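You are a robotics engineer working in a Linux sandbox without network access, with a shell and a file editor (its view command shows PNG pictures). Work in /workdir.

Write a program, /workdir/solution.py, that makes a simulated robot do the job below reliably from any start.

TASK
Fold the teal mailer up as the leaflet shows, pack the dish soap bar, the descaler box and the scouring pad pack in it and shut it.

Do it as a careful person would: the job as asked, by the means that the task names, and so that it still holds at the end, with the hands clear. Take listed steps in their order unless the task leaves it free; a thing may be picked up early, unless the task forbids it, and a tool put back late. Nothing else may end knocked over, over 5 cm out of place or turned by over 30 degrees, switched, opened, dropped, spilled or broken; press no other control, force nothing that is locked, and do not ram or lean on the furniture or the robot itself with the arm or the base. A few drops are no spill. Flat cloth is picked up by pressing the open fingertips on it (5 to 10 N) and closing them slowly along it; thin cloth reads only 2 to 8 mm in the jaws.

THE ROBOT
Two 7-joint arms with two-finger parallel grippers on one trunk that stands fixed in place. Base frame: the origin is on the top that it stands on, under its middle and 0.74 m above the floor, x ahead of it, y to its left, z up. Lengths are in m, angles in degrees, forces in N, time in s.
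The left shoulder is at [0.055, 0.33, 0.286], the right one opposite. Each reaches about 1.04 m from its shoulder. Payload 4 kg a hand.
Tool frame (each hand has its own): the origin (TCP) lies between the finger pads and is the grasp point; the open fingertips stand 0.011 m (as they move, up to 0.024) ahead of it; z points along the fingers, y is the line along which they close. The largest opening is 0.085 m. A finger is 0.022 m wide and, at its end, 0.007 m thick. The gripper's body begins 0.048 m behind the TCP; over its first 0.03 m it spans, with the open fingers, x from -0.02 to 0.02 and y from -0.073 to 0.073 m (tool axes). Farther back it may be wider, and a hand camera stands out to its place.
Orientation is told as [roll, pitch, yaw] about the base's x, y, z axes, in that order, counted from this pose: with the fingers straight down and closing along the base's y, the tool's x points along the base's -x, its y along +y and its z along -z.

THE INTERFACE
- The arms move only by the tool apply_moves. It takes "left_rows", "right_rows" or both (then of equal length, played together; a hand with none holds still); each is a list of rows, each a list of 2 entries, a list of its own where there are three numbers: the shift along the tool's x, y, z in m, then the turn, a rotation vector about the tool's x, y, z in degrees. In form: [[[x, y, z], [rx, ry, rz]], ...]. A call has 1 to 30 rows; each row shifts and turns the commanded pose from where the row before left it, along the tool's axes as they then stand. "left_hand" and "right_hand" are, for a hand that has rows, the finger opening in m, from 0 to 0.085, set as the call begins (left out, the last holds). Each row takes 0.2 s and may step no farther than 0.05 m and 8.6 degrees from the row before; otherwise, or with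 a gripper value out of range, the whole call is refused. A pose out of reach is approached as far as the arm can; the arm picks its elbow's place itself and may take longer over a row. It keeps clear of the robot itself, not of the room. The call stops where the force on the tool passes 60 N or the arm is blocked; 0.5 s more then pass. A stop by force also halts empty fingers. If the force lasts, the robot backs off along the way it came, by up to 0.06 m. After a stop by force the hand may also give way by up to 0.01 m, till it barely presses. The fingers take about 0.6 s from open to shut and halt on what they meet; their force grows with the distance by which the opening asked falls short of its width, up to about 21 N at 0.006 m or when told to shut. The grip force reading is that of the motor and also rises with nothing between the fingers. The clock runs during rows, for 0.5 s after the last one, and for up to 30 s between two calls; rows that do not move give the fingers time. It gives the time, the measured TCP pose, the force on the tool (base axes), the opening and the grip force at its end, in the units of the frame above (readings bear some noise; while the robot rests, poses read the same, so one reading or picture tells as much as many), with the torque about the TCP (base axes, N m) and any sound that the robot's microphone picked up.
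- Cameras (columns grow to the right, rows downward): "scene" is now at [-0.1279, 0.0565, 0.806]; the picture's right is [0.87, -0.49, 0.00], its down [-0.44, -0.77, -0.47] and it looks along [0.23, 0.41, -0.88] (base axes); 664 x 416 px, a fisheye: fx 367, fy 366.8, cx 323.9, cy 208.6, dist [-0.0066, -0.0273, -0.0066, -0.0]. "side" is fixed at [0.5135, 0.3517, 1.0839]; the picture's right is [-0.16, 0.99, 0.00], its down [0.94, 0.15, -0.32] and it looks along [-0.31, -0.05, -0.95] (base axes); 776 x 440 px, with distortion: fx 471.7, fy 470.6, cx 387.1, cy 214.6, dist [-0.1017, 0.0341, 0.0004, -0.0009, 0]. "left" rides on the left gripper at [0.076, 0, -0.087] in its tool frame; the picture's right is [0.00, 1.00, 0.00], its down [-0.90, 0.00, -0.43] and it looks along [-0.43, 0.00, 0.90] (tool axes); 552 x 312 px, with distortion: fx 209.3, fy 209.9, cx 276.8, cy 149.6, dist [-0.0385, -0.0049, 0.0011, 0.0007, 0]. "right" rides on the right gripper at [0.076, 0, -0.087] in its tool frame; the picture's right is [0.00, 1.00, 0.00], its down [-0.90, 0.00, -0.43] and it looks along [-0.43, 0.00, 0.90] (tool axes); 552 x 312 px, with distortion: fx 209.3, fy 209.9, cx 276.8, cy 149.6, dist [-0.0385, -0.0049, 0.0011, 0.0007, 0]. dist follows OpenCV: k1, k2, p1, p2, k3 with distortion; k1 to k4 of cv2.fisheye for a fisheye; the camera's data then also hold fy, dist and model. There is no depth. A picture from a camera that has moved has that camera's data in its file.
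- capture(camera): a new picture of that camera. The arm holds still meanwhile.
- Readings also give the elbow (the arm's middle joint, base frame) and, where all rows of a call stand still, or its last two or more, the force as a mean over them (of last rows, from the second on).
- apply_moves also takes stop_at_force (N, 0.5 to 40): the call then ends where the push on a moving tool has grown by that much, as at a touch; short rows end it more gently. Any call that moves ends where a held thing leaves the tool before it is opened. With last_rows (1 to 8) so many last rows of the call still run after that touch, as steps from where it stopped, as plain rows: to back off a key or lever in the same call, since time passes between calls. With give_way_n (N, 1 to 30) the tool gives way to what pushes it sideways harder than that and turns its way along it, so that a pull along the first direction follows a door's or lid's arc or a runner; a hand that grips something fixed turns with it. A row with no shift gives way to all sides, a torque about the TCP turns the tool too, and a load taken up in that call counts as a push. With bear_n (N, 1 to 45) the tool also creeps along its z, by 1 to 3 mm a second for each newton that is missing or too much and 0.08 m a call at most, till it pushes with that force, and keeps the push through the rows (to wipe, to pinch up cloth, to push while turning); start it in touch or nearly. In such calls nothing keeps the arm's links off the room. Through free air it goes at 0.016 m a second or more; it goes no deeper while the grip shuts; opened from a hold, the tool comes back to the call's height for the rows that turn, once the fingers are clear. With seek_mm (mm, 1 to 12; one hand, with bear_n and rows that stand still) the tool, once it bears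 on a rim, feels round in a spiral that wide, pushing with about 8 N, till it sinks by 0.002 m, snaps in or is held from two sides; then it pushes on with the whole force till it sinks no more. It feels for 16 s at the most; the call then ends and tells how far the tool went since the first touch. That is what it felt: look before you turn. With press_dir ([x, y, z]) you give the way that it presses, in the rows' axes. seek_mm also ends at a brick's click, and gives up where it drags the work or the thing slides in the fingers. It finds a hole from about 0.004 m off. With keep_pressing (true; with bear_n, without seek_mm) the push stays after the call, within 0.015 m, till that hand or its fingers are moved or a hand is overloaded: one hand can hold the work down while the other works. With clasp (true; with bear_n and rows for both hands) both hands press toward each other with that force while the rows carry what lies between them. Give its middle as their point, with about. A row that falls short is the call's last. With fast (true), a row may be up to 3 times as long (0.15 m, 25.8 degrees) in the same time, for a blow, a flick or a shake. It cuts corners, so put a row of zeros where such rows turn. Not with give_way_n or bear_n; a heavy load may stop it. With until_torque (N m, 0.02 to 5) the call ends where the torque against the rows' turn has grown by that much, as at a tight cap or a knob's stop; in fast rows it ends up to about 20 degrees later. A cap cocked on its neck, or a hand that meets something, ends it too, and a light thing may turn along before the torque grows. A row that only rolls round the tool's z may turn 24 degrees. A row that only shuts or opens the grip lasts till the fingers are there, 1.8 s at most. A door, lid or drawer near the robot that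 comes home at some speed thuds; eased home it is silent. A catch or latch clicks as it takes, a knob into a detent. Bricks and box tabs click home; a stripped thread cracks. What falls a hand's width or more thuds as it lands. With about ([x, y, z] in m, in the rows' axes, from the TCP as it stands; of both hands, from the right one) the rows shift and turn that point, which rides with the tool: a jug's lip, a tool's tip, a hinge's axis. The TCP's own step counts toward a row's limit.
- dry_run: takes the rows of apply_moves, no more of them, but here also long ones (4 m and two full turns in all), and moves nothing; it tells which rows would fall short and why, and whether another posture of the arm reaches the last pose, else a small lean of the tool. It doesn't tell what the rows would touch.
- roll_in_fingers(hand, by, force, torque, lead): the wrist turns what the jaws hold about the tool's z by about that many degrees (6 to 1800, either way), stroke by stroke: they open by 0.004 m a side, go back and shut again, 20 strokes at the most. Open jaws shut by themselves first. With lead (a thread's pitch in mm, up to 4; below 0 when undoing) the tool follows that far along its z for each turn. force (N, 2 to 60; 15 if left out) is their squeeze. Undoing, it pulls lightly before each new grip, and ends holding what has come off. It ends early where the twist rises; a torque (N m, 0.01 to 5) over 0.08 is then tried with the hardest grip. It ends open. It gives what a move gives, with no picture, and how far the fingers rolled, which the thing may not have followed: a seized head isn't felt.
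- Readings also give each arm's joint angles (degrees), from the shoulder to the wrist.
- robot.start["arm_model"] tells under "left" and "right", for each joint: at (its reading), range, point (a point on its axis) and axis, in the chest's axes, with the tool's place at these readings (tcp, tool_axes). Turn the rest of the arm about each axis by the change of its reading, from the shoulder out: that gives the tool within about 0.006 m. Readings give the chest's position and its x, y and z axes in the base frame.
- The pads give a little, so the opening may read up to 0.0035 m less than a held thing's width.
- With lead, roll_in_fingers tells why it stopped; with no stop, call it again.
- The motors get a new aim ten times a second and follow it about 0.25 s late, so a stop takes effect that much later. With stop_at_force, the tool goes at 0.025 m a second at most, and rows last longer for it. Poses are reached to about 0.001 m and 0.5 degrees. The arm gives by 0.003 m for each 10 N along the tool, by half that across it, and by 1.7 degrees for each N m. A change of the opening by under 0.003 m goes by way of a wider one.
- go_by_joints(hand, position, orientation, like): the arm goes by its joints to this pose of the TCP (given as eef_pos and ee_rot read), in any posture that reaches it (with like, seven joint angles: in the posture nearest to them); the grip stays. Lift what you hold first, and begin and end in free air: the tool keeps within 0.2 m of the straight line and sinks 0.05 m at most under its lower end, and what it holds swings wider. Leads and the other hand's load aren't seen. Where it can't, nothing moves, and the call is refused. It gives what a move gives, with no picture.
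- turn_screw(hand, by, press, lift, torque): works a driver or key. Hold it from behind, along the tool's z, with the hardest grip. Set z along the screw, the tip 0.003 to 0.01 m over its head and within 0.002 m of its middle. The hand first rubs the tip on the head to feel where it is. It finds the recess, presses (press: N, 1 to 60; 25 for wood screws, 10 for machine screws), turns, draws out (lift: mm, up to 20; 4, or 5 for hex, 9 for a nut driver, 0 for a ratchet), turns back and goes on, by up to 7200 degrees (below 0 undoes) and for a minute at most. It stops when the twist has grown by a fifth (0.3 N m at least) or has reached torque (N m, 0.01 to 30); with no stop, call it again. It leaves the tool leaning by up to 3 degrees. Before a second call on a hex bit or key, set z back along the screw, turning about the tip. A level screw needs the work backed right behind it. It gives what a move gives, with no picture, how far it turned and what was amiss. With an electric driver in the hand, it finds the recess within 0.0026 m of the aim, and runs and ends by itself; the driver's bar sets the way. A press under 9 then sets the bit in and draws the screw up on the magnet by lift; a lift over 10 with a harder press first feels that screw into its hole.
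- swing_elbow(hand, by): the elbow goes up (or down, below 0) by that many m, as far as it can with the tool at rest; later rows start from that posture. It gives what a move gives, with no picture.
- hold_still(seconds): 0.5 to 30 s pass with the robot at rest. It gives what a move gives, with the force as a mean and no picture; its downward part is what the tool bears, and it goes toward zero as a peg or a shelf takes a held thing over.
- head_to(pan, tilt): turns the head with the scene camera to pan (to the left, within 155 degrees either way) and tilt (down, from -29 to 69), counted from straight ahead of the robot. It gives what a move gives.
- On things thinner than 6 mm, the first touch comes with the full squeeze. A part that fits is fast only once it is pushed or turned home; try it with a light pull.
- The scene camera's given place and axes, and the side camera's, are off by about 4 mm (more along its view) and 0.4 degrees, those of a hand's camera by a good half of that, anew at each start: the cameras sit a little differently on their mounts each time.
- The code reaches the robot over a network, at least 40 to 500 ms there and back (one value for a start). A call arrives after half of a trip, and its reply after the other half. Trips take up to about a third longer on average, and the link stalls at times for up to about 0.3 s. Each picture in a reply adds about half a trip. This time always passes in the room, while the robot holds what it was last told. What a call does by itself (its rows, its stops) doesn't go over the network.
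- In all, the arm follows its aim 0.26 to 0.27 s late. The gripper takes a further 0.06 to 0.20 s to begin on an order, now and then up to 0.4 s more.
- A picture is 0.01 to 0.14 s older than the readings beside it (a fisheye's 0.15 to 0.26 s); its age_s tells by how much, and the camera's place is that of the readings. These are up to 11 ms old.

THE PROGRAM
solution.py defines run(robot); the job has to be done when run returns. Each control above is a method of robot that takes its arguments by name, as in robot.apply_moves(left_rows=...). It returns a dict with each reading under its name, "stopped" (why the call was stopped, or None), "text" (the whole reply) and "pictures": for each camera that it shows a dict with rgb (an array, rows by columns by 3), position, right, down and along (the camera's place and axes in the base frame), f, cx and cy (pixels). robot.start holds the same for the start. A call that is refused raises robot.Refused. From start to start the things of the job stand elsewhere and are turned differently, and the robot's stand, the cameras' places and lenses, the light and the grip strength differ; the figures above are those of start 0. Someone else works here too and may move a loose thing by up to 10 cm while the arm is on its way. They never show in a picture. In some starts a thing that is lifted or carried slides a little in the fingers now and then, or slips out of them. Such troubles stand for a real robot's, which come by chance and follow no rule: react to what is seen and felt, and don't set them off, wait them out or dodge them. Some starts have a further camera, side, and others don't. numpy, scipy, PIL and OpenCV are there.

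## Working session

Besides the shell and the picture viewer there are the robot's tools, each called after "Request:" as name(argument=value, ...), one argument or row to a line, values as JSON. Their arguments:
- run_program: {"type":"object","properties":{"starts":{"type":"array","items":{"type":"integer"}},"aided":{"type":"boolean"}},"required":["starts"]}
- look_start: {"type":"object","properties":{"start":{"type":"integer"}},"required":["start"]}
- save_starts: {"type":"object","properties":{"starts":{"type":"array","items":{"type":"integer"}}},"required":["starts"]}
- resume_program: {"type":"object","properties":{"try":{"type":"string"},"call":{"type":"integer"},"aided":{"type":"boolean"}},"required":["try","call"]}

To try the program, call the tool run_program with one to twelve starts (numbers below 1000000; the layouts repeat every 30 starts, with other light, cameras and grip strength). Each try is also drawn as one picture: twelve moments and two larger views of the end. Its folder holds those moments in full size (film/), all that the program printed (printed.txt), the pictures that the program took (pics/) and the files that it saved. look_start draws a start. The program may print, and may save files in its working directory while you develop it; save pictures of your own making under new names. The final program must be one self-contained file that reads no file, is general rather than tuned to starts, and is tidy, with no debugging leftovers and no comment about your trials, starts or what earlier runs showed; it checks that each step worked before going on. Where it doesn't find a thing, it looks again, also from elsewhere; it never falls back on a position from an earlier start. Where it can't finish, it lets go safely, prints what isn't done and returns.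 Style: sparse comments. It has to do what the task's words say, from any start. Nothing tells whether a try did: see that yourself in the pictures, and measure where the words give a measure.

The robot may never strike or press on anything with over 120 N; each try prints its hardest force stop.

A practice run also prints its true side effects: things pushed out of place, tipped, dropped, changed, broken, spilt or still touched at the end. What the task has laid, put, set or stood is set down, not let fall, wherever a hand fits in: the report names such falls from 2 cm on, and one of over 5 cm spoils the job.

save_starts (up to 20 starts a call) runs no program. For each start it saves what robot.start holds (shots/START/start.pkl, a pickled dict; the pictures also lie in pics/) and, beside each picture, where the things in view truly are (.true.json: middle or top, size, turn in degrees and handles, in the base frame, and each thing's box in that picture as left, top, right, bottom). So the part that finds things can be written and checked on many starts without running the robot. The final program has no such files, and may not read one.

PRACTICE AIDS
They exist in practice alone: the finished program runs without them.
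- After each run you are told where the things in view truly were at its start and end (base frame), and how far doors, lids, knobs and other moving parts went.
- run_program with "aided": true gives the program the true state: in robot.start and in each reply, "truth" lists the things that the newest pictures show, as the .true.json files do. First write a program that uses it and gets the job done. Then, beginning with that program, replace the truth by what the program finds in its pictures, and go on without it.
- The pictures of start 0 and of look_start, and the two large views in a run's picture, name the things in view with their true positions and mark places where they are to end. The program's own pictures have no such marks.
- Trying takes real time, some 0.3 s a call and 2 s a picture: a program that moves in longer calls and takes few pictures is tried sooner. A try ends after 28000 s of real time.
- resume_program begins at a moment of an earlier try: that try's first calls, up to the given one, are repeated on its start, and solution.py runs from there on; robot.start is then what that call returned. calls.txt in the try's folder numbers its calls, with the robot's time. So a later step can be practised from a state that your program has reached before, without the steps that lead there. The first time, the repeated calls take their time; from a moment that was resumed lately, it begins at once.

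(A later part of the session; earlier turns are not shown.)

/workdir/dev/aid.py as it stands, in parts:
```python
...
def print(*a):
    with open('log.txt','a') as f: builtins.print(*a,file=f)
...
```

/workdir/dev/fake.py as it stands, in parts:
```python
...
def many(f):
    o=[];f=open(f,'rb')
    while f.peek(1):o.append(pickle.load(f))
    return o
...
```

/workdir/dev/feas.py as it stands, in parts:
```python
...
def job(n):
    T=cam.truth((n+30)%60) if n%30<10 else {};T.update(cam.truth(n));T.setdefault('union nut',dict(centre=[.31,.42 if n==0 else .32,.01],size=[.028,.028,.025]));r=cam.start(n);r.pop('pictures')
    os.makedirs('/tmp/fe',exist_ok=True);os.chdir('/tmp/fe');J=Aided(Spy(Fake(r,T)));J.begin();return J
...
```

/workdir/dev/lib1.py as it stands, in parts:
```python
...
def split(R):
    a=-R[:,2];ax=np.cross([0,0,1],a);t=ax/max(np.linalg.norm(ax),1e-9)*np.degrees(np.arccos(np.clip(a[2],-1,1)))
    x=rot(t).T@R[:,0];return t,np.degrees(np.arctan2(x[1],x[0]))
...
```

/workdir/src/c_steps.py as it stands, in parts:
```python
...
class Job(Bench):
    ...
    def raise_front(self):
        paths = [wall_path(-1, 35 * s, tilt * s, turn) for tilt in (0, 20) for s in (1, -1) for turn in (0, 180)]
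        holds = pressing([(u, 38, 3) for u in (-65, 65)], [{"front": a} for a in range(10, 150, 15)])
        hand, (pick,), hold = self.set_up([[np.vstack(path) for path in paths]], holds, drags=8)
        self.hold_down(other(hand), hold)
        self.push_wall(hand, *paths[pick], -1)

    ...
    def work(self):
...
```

```bash
cd /workdir; cat runs/060_start25/printed.txt | tail -5; cat runs/060_start25/log.txt | tail -3; tail -3 runs/060_start25/calls.txt; echo; dev/lg 3 1,70
```

```text
== raising the front wall
13 27.9 s capture
14 28.4 s capture
15 28.8 s capture

== raising the front wall
drag [ 0.394 -0.399 102. ] [ 0.39 -0.405 102. ]
set_up r 390 -405 102 [7] 0.014 (([72., 38., 26.]), ([ 0.31, -0. ]), 90)
over #59 t111 l7.1,2.4,28.8 R2.7,-4.7,10.3 M389,-413,100 fr=148 fe+=-30 fe-=-30
 see #66 t119 M389,-413,100 fr=84 fe+=-12 fe-=-12
== raising the back wall
carry right 14 [ 0.364 -0.413 316. ]
set_up r 364 -413 -44 [0, 0] 0.018 (([-168., 10., 22.]), ([-0.42, 0.42]), -174)
 see #111 t212 M365,-414,-44 t-=2
pulled r=213 #121 t240 l-0.6,0.4,28.9 R-4.0,6.6,-2.6 M358,-426,-48 tilt3 ba=137 li=4 tu=-31 be-=-3 s-=-11 t-=9
 see #133 t259 M359,-426,-47 ba=73 li=1 tu=-6 be-=-1 s-=0 t-=2
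over #137 t272 l-0.1,0.2,28.5 R-2.8,6.2,10.1 M359,-427,-47 fr=82 ba=147 be+=-23 be-=-23
 see #145 t286 M359,-427,-47 ba=83 be+=-8 be-=-8
== folding the ears in
carry left 6 [ 0.359 -0.427 253. ]
 see #163 t315 M356,-420,-48 ba=81 t-=0
set_up r 359 -427 -107 [0, 0] 0.024 (([-56., -52., 59.]), ([-0.47, -0. ]), 0)
 see #176 t344 M359,-426,-107 fr=90 ba=75
 see #186 t363 M359,-426,-107 ba=72 be+=83
 see #195 t379 M359,-426,-107 fe+=88
== rolling a side
carry left 4 [ 0.384 -0.476 -107. ]
 see #213 t417 M359,-426,-107 fr=84
set_up r 384 -476 -107 [0] 0.027 (([-56., -52., 59.]), ([-0.47, -0. ]), 180)
 see #225 t436 M385,-475,-107 fr=90
tilted #229 t442 l0.3,-0.2,-0.1 R0.0,0.0,-0.7 M385,-474,-107 tilt7 be-=-6 s-=6
lifted #233 t448 l-1.1,-0.3,1.0 R1.4,1.5,-0.3 M385,-475,-107 s+=40 t+=8 i+=8 s-=1
stood #236 t453 l-0.8,-0.3,0.2 R0.7,0.2,0.0 M385,-474,-107 be+=89 s+=89 t+=3 i+=3
rolled #239 t462 l4.6,-0.2,-2.1 R-8.2,2.9,19.3 M382,-477,-107 t+=64 i+=99
 see #247 t471 M385,-474,-107 be+=83 s+=50 t+=35 i+=55
== locking a side
carry left 3 [ 0.36 -0.449 -107. ]
set_up r 360 -449 -107 [1, 0] 0.028 (([-56., -52., 59.]), ([-0.47, -0. ]), 180)
 see #258 t501 M361,-448,-107 ba=74
 see #271 t521 M361,-448,-107 tilt1 ba=81 s+=48
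g18.0 z9.5 #276 t535 l0.9,0.9,-0.2 R-1.0,-1.6,5.3 M361,-448,-107 fe+=90 be+=90 s+=90 t+=65 i+=111
g9.2 z9.3 #278 t538 l1.5,0.5,0.1 R-1.6,-0.7,5.9 M361,-448,-107 i+=114
g9.2 z9.3 #279 t541 l2.0,0.7,-0.0 R-2.2,-3.9,16.6 M361,-448,-107 
g9.2 z8.7 #280 t544 l2.4,1.1,-0.3 R-2.4,-7.7,29.8 M361,-448,-107 t+=69 i+=111
 see #289 t555 M361,-447,-107 ba=79 fe+=88 be+=83 s+=51 t+=38 i+=68
set_up r 361 -447 -107 [1, 0] 0.028 (([-56., -52., 59.]), ([-0.47, -0. ]), 180)
 see #311 t594 M361,-447,-107 ba=81
g18.1 z9.8 #316 t608 l0.4,0.7,-0.2 R-1.2,-0.9,5.4 M361,-448,-107 fe+=90 be+=90 s+=90 t+=62 i+=113
g9.2 z9.6 #318 t611 l0.9,0.0,0.3 R-1.1,-0.3,6.0 M361,-447,-107 i+=117
g9.2 z8.9 #319 t614 l0.7,0.5,0.1 R-0.7,-3.9,16.2 M361,-447,-107 t+=65 i+=114
g9.2 z8.2 #320 t617 l0.9,0.7,-0.0 R-0.1,-7.7,29.7 M361,-447,-107 t+=70 i+=110
 see #329 t628 M361,-448,-107 ba=79 fe+=88 be+=83 s+=51 t+=39 i+=70
carry left 4 [ 0.336 -0.473 -95. ]
set_up r 336 -473 -95 [1, 0] 0.03 (([-56., -52., 59.]), ([-0.47, -0. ]), 180)
 see #340 t652 M336,-471,-95 ba=75
 see #353 t672 M336,-471,-95 ba=80
g17.7 z10.2 #358 t686 l0.6,0.4,-0.0 R-0.8,-0.8,5.3 M336,-471,-95 fe+=90 be+=90 s+=90 t+=60 i+=116
g9.2 z10.0 #360 t689 l0.9,0.7,0.1 R-0.7,-2.0,5.4 M336,-471,-95 i+=119
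g9.2 z9.0 #361 t692 l1.4,0.9,0.1 R-1.9,-3.9,16.7 M336,-471,-95 t+=64 i+=116
g9.2 z8.4 #362 t694 l1.8,1.0,0.1 R-3.1,-7.6,30.0 M337,-471,-95 t+=68 i+=112
 see #372 t706 M336,-471,-95 fe+=88 be+=83 s+=51 t+=39 i+=71
carry left 4 [ 0.311 -0.496 253. ]
set_up r 311 -496 -107 [0, 0] 0.033 (([-56., -52., 59.]), ([-0.47, -0. ]), 180)
 see #384 t733 M311,-493,-107 ba=75
 see #396 t754 M311,-493,-107 ba=80
g18.0 z10.0 #401 t768 l0.7,0.4,0.3 R-0.7,-1.5,5.1 M312,-494,-107 fe+=90 be+=90 s+=90 t+=60 i+=116
g9.1 z9.8 #403 t771 l0.9,0.6,0.7 R-0.3,-1.9,5.9 M312,-494,-107 i+=119
g9.1 z9.5 #404 t774 l1.1,0.7,0.4 R-1.1,-3.6,16.8 M312,-494,-107 t+=62
g9.1 z9.1 #405 t777 l1.1,1.1,0.2 R-1.4,-7.1,30.1 M312,-494,-107 t+=64 i+=116
 see #415 t789 M311,-494,-107 fe+=88 be+=83 s+=51 t+=39 i+=71
carry left 4 [ 0.261 -0.494 -95. ]
set_up r 261 -494 -95 [0, 0] 0.03 (([-56., -52., 59.]), ([-0.47, -0. ]), 180)
 see #427 t819 M262,-490,-95 ba=75
 see #440 t842 M262,-490,-95 ba=78
g18.4 z10.5 #445 t856 l0.8,-0.3,0.1 R-1.4,-0.1,5.5 M261,-491,-95 fe+=90 be+=90 s+=90 t+=54 i+=121
```

```bash
cd /workdir && dev/lg 16 1,200 | grep -v '^carry\|^set_up' | cut -c1-135
```

```text
aside dish soap bar [0.39 0.37 0. ]
== raising the front wall
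drag [ 0.181 -0.22 50. ] [ 0.139 -0.175 49. ]
drag [ 0.164 -0.2 49. ] [ 0.156 -0.195 49. ]
over #88 t174 l7.2,7.8,30.2 R-1.8,-3.3,8.0 M150,-185,58 fr=145 fe+=-23 fe-=-46
 see #94 t183 M150,-185,58 fr=80 fe+=-7 fe-=-21
== raising the back wall
 >> stopped in row 7 (right hand): the held thing left the tool; the commanded pose is now the measured one
raising the back wall: stopped in row 7 (right hand): the held thing left the tool; the commanded pose is now the measured one
 see #152 t285 M150,-138,-169 tilt3 ba=-2 li=5 tu=41 be+=2 s-=-14 t-=13
 see #158 t296 M150,-138,-169 tilt3 
 see #166 t306 M150,-138,-169 tilt3 
 >> stopped in row 9 (right hand): the held thing left the tool; the commanded pose is now the measured one
raising the back wall: stopped in row 9 (right hand): the held thing left the tool; the commanded pose is now the measured one
 see #183 t332 M151,-142,-168 tilt4 
 see #189 t344 M151,-142,-168 tilt4 
 see #197 t354 M151,-142,-168 tilt4 
 >> stopped in row 8 (right hand): the held thing left the tool; the commanded pose is now the measured one
raising the back wall: stopped in row 8 (right hand): the held thing left the tool; the commanded pose is now the measured one
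 see #215 t381 M154,-146,-166 tilt3 li=9 be+=0 w+=-5
 see #223 t400 M154,-146,-166 tilt3 
 see #244 t436 M205,-144,-154 tilt3 ba=0 be+=2 w+=-7
 see #252 t446 M204,-142,-155 tilt2 s-=-10
pulled r=219 #262 t474 l-4.7,-0.8,30.2 R-5.5,7.2,-2.5 M209,-135,-157 tilt4 fr=74 ba=72 li=17 tu=-41 s-=-19 t-=18
 see #273 t491 M209,-141,-155 tilt2 ba=57 tu=-2 s-=-8 t-=14
over #277 t503 l-4.1,-0.4,30.0 R1.7,6.0,9.8 M208,-140,-156 ba=145 li=11 be+=-1 be-=-18 s-=0
 see #283 t511 M208,-140,-156 ba=85 li=18 be+=-5 be-=-5
== folding the ears in
 see #295 t538 M204,-139,-155 tilt1 s-=-3
 see #310 t575 M233,-64,-60 tilt1 fr=90 ba=79
 see #319 t591 M233,-64,-60 tilt1 ba=73 be+=84
 see #329 t609 M233,-64,-60 tilt1 fe+=88
== rolling a side
 see #349 t654 M282,-63,-36 tilt1 fr=80 s-=-5
 see #358 t667 M283,-62,-36 tilt1 fr=89 s-=-2
tilted #362 t672 l0.4,-0.4,-0.6 R0.6,-0.6,-1.0 M280,-63,-36 tilt7 s-=5
lifted #366 t679 l-0.6,-0.5,-0.1 R1.3,1.4,0.3 M282,-64,-36 tilt1 s+=39 t+=9 i+=8 s-=-3
stood #369 t684 l-1.2,-0.3,0.0 R0.8,0.1,0.2 M282,-64,-36 tilt2 fe+=90 be+=90 s+=90 t+=4 i+=3 s-=-1
rolled #372 t692 l6.1,-1.2,-5.4 R-7.5,3.8,17.3 M283,-65,-36 tilt1 t+=66 i+=98 s-=-4
 see #380 t701 M282,-64,-36 tilt2 fe+=88 be+=84 s+=50 t+=35 i+=54
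== locking a side
 see #388 t717 M282,-64,-36 tilt2 
 see #399 t734 M282,-64,-36 tilt2 ba=84 li=16
g17.9 z9.3 #404 t748 l1.7,0.9,-2.5 R-1.2,-1.4,5.2 M282,-63,-36 tilt1 fe+=90 be+=89 s+=90 t+=70 i+=106
g9.6 z9.4 #406 t751 l0.5,0.2,-2.3 R-0.3,-1.5,5.8 M281,-63,-36 tilt1 i+=111
 >> heard: click, click
g9.6 z7.8 #407 t754 l1.3,0.6,-2.2 R-1.8,-4.7,15.6 M282,-63,-36 tilt2 t+=80 i+=100
 see #417 t765 M281,-64,-36 tilt1 
== folding the ears in
 see #432 t794 M281,-63,-36 tilt1 
 see #445 t825 M231,-62,120 tilt2 
 see #454 t840 M231,-62,120 tilt2 be-=88 s-=-7
 see #463 t857 M231,-62,120 tilt2 fe-=87
== rolling a side
 see #484 t905 M256,-60,96 tilt1 
 see #496 t922 M281,-60,96 tilt1 
tilted #500 t928 l0.6,-0.2,0.8 R0.3,-0.6,-0.2 M280,-59,96 tilt8 
lifted #504 t934 l0.5,0.3,-1.7 R0.4,0.7,0.4 M281,-61,96 tilt1 s-=31 t-=26 i-=5
stood #507 t939 l1.1,0.4,1.0 R-1.0,-0.3,0.1 M279,-60,96 tilt1 fe-=89 s-=87 t-=21 i-=3
rolled #510 t947 l-4.4,-2.2,1.3 R10.3,4.4,19.6 M280,-61,96 s-=90 t-=89 i-=69
 see #517 t954 M280,-60,96 fe-=87 i-=37
== locking a side
 see #561 t1043 M230,-84,-180 ba=86 s-=50 t-=50
 >> stopped in row 1 (right hand): the held thing left the tool; the commanded pose is now the measured one
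 >> heard: click, click
g18.0 z8.1 #567 t1058 l-0.3,-0.2,0.2 R1.1,-0.4,5.7 M230,-84,-180 fe-=90 be-=90 s-=90 t-=81 i-=99
 >> right hand out of reach, approached as far as the arm can: row 5 (row 5: the arm would meet the other arm; short by 0.009 m and 0.0
== creasing the tuck
 see #601 t1120 M230,-84,-180 ba=84 li=-56 tu=72
== packing the dish soap bar
held [-1. -0. 10.]
== packing the descaler box
held [-1. 0. 8.]
== packing the scouring pad pack
held [-2. -0. 8.]
== folding a wing in
 see #766 t1424 M155,-107,168 w+=90
== folding a wing in
 see #827 t1537 M181,-53,168 w-=89
== leading the tuck in
led #871 t1627 l-0.1,0.1,0.1 R-1.0,0.5,3.9 M205,-52,-144 ba=87 li=68 tu=105
 see #879 t1638 M205,-53,-144 li=26 tu=75
led #893 t1680 l-0.0,-0.1,-0.0 R-1.4,0.8,2.1 M205,-53,-144 ba=91 li=84 tu=65 t+=78
 see #901 t1690 M205,-53,-144 li=44
led #915 t1733 l-0.0,-0.1,-0.0 R0.0,1.1,1.5 M205,-53,-144 li=84
 see #923 t1743 M205,-53,-144 li=46
== shutting the lid
pressed 0.0787 #933 t1769 l0.0,-0.1,0.0 R2.3,1.8,11.6 M205,-53,-144 li=86 tu=50
 see #941 t1777 M205,-53,-144 li=48 tu=60
pressed 0.0788 #955 t1811 l-0.8,-2.5,11.1 R-0.0,0.1,-0.0 M205,-53,-144 fr=91 li=86 tu=54
 see #963 t1819 M205,-53,-144 li=48 tu=60
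pressed 0.0787 #974 t1844 l-1.1,-2.7,11.4 R0.0,0.0,-0.0 M205,-53,-144 li=86 tu=54
 see #982 t1852 M205,-53,-144 li=48 tu=60
shutting the lid: the fingers did not get hold of the card
 see #1003 t1888 M200,-65,-149 ba=88 li=36 tu=75 t-=95 i-=85
 >> stopped in row 1 (left hand): the held thing left the tool; the commanded pose is now the measured one
pressed 0.0796 #1031 t1940 l0.4,-3.0,10.9 R-0.2,0.1,0.0 M195,-121,-150 li=87 tu=46
 see #1039 t1949 M195,-121,-150 li=49 tu=60
pressed 0.0787 #1051 t1975 l-0.1,-0.1,0.2 R3.3,-1.7,10.8 M195,-121,-150 ba=91 li=86 tu=54
 see #1059 t1984 M196,-121,-150 li=50 tu=60
 >> stopped in row 1 (left hand): the held thing left the tool; the commanded pose is now the measured one
shutting the lid: the fingers did not get hold of the card
 see #1084 t2027 M180,-130,-155 ba=87 li=42 tu=75
Trouble('it failed again and again') [('run', 1330), ('work', 1210), ('do', 1303), ('do', 1186)]
```

View /workdir/runs/060_start16/film.png

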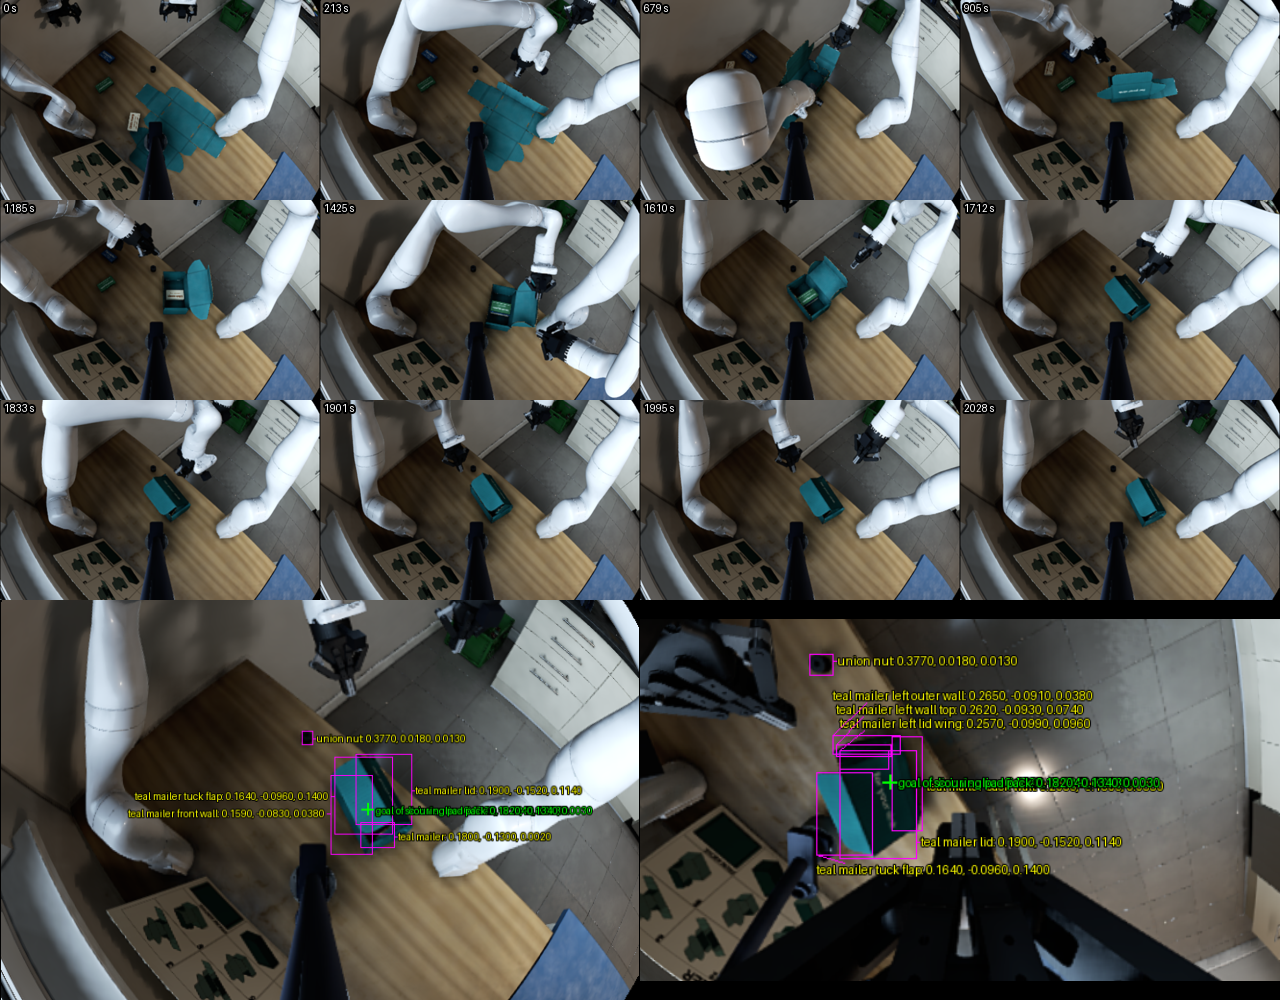

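```bash
cd /workdir && dev/lg 4 1,200 | grep -v '^carry\|^set_up\|^tilted\|^lifted\|^stood' | cut -c1-125; echo; dev/lg 29 1,200 | grep -v '^carry\|^set_up' | cut -c1-150 | tail -9;  dev/lg 19 1,14 | grep -v '^carry\|^set_up' | cut -c1-120
```

```text
== raising the front wall
drag [ 0.165 -0.186 31. ] [ 0.138 -0.174 31. ]
drag [ 0.163 -0.199 31. ] [ 0.157 -0.195 32. ]
over #73 t153 l5.2,8.9,30.1 R-1.6,-3.1,7.5 M156,-187,38 fr=150 fe+=-36 fe-=-64
 see #79 t162 M157,-187,38 fr=96 fe+=-15 fe-=-53
== raising the back wall
 see #95 t200 M158,-180,42 fr=83 fe-=-36
pulled r=220 #131 t279 l1.9,-6.3,28.9 R-1.7,8.1,-2.4 M158,-132,-167 tilt3 ba=136 li=16 tu=-41 w+=-75 be-=-3 s-=-17 t-=15
 see #142 t297 M156,-133,-167 tilt2 ba=75 li=22 tu=-15 w+=-42 be-=-1 s-=-7 t-=6
over #146 t309 l2.1,-5.2,28.4 R-1.0,7.8,9.0 M155,-132,-168 fr=79 ba=144 li=8 be-=-17 s-=0 t-=3
 see #153 t320 M155,-132,-168 tilt1 ba=85 li=21 be+=-3 be-=-3 s-=-3
== folding the ears in
 see #168 t350 M156,-132,-168 tilt1 
 see #184 t389 M204,-107,-60 tilt1 fr=90 ba=79
 see #193 t406 M204,-107,-60 tilt1 ba=73 be+=84
 see #203 t425 M204,-107,-60 tilt1 fe+=89
== rolling a side
 see #223 t476 M278,-56,-36 tilt1 fr=84
 see #232 t491 M278,-55,-36 tilt1 fr=90
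rolled #246 t517 l4.6,-0.4,-3.2 R-9.4,1.8,19.7 M280,-57,-36 t+=58 i+=103
 see #254 t528 M278,-57,-36 tilt1 be+=84 s+=50 t+=34 i+=57
== locking a side
 see #262 t545 M278,-57,-36 tilt1 
 see #273 t563 M278,-57,-36 tilt1 ba=85 s+=46
g18.1 z9.2 #278 t578 l0.6,0.2,-1.1 R-0.7,-1.4,5.0 M278,-56,-36 be+=90 s+=90 t+=67 i+=108
g9.4 z9.0 #280 t581 l1.5,0.1,-0.4 R-0.0,-1.8,6.0 M278,-56,-36 t+=69 i+=111
 >> heard: click, click
g9.4 z7.5 #281 t584 l1.0,0.7,-0.1 R-1.2,-5.0,15.8 M278,-56,-36 tilt1 t+=80 i+=100
== folding the ears in
 see #328 t677 M228,-81,120 be-=88
Trouble('it failed again and again') [('run', 1330), ('work', 1196), ('do', 1303), ('do', 1186)]

 see #247 t441 M254,70,23 fe+=87 be+=82 s+=50 t+=35 i+=54
== locking a side
 see #260 t470 M279,70,11 ba=72
 see #274 t491 M279,70,11 ba=78 s+=48
g18.2 z10.5 #279 t504 l-3.1,-0.4,5.6 R2.9,0.5,-0.0 M280,70,11 fe+=90 be+=90 s+=90 t+=52 i+=122
g9.6 z10.1 #281 t507 l-2.7,0.7,6.2 R3.0,0.3,0.2 M280,70,11 t+=56
g9.3 z10.1 #282 t509 l-3.6,0.7,17.4 R3.0,0.3,-0.0 M280,70,11 t+=58
g9.3 z9.6 #283 t512 l-6.1,1.8,32.2 R3.4,0.2,0.1 M280,70,11 i+=120
Trouble('the left arm fell short of its aim') [('run', 1330), ('work', 1200), ('do', 1303), ('do', 1182), ('survey', 1286), ('stand_back', 552), ('tra
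== raising the front wall
drag [ 0.318 -0.145 102. ] [ 0.255 -0.24 104. ]
drag [ 0.33 -0.14 104. ] [ 0.295 -0.191 105. ]
over #76 t143 l6.3,2.0,29.2 R1.7,-5.1,10.2 M293,-195,104 fr=148 fe+=-30 fe-=-30
 see #82 t151 M293,-196,104 fr=84 fe+=-12 fe-=-12
== raising the back wall
pulled r=213 #133 t252 l1.0,-4.3,30.6 R-6.6,10.3,-4.5 M258,-194,-115 tilt3 ba=139 li=6 tu=-34 be-=-6 s-=-15 t-=13
 see #144 t269 M265,-199,-113 ba=73 li=2 tu=-9 be-=-1 s-=0 t-=2
over #148 t281 l0.6,-3.0,29.8 R2.5,6.8,9.9 M265,-199,-113 fr=82 ba=146 be+=-22 be-=-22
 see #154 t289 M265,-199,-113 ba=83 be+=-7 be-=-7
== folding the ears in
```

```bash
cd /workdir
grep -n "REFUSED\|>>" runs/060_start29/log.txt | tail -4 | cut -c1-220; tail -1 runs/060_start29/log.txt | cut -c130-330; python3 - <<'E'
import sys;sys.path.insert(0,'dev');sys.argv=['x']
from fake import *
o=None
for l in many('runs/060_start16/looks.pkl'):
    n=l['truth'].get('union nut')
    if n and (n['centre'],n['yaw'])!=o:o=(n['centre'],n['yaw']);print(l['reading']['time_s'],l['doing'],o,l['place'])
for r in many('runs/060_start29/readings.pkl')[-4:]:print(r['time_s'],r['left_joint angles'],r['left_eef_pos'],r['left_ee_rot'])
E
grep "^carry\|^set_up" runs/060_start16/log.txt | cut -c1-50 | sed -n 8,26p | tr '\n' ';'
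cat > /tmp/t2.py <<'E'
import sys,resource;sys.path.insert(0,'/workdir/dev')
from feas import *
J=job(25);J.drag=lambda p:1/0;t=time.process_time()
try:J.raise_front()
except ZeroDivisionError:pass
print(time.process_time()-t,resource.getrusage(0).ru_maxrss/1e3)
E
python3 /tmp/t2.py
```

```text
nd_back', 552), ('travel', 411), ('leave', 407), ('follow', 350), ('play', 337)]
0.0 start ([0.375, 0.007, 0.013], 47.0) None
435.8 raising the back wall ([0.377, 0.018, 0.013], 55.0) [   0.204   -0.146 -154.   ]
511.9 [50.3, 41.3, 9.0, 106.8, 1.9, 41.3, 34.8] [0.3696, 0.0798, 0.0336] [-0.6, -11.5, 100.7]
514.6 [50.2, 41.0, 8.9, 106.9, 2.0, 41.3, 34.7] [0.3694, 0.0798, 0.0345] [-0.6, -11.3, 100.7]
516.0 [50.8, 35.3, 8.7, 101.5, 2.5, 53.0, 34.0] [0.3724, 0.067, 0.0975] [-0.1, -11.8, 101.1]
517.0 [50.9, 29.8, 8.5, 98.0, 3.2, 61.9, 34.0] [0.3712, 0.0665, 0.1558] [-0.2, -11.8, 101.1]
carry left 4 [   0.204   -0.146 -154.   ];set_up r 204 -146 -154 [1, 1] 0.018 (array([-172.,;carry left 23 [  0.233  -0.065 -60.   ];set_up r 233 -65 -60 [0, 0] 0.024 (array([-45., -5;carry left 5 [  0.283  -0.064 -36.   ];set_up r 282 -63 -36 [0] 0.017 (array([-56., -52.,;set_up r 282 -64 -36 [1, 0] 0.019 (array([-56., -5;carry left 16 [  0.231  -0.064 120.   ];set_up r 231 -64 120 [0, 0] 0.024 (array([ 45., -5;carry left 4 [  0.256  -0.062 456.   ];carry left 2 [  0.281  -0.062 456.   ];set_up r 281 -62 456 [0] 0.029 (array([ 56., -52.,;carry left 27 [  0.23   -0.085 180.   ];set_up r 230 -85 -180 [0, 0] 0.048 (array([ 45., -;set_up r 230 -84 -180 [1] 0.069 (array([ 45., -52.;set_up l 230 -84 -180 [6] 0.045 None 6.7 s;set_up l 230 -84 -180 [6] 0.042 None 7.4 s;set_up r 230 -84 -180 [0] 0.061 None 6.7 s;carry left 6 [  0.155  -0.109 168.   ];6.505104418 1201.568
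```

```bash
cd /workdir && python3 - <<'E'
import sys;sys.path.insert(0,'dev');sys.argv=['x']
from fake import *
for r in many('runs/060_start29/readings.pkl')[-7:]:print(r['time_s'],r['left_eef_pos'][2],r['left_wrist_force'],r.get('left_mean force'),r['left_gripper_width'],[l[:150] for l in r['text'].split('\n') if not l.startswith(('left_','right_','time_s','chest','head','stops so far'))])
print()
for r in many('runs/060_start3/readings.pkl'):
    if 540<r['time_s']<551:print(r['time_s'],r['right_eef_pos'][2],r['right_wrist_force'],r.get('right_mean force'),r['right_gripper_width'])
E
tail -6 runs/060_start29/calls.txt | cut -c1-150
```

```text
503.6 0.0345 [-4.4, -1.7, 6.4] [-2.99, -0.96, 5.55] 0.0182 ["left joints allow a turn about the tool's z of: [200.0, -150.0]"]
506.6 0.0341 [-2.9, -0.1, 6.5] [-2.82, 0.14, 6.24] 0.0096 ["left joints allow a turn about the tool's z of: [200.0, -150.0]"]
509.3 0.0341 [-2.5, -0.6, 18.9] [-3.65, -0.02, 17.43] 0.0093 ["left joints allow a turn about the tool's z of: [200.0, -150.0]"]
511.9 0.0336 [-7.0, 0.5, 35.1] [-6.34, 0.6, 32.2] 0.0093 ["left joints allow a turn about the tool's z of: [200.0, -150.0]"]
514.6 0.0345 [0.0, 0.3, 2.4] [-0.53, -0.03, 2.12] 0.0256 ["left joints allow a turn about the tool's z of: [200.0, -150.0]"]
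516.0 0.0975 [-0.2, -0.4, 0.4] None 0.0256 ["left joints allow a turn about the tool's z of: [200.0, -180.0]"]
517.0 0.1558 [-0.5, 0.5, -0.1] None 0.0256 ["left joints allow a turn about the tool's z of: [200.0, -210.0]"]

540.9 0.0333 [-2.9, 3.4, 17.8] [-3.11, 3.28, 16.6] 0.0092
543.7 0.0327 [-6.8, 4.8, 28.8] [-6.7, 4.55, 29.81] 0.0092
546.1 0.0336 [-0.7, 0.1, 3.6] [-0.48, 0.17, 2.36] 0.0256
548.0 0.1011 [-0.6, -0.6, 1.7] None 0.0256
549.1 0.1613 [-0.4, 0.0, -0.6] None 0.0256
550.5 0.1611 [0.3, 0.3, -0.8] [-0.19, -0.2, 0.04] 0.0003
281 506.7 s capture
282 509.3 s apply_moves
283 511.9 s apply_moves
284 514.6 s apply_moves
285 516.0 s apply_moves
286 517.0 s apply_moves
```

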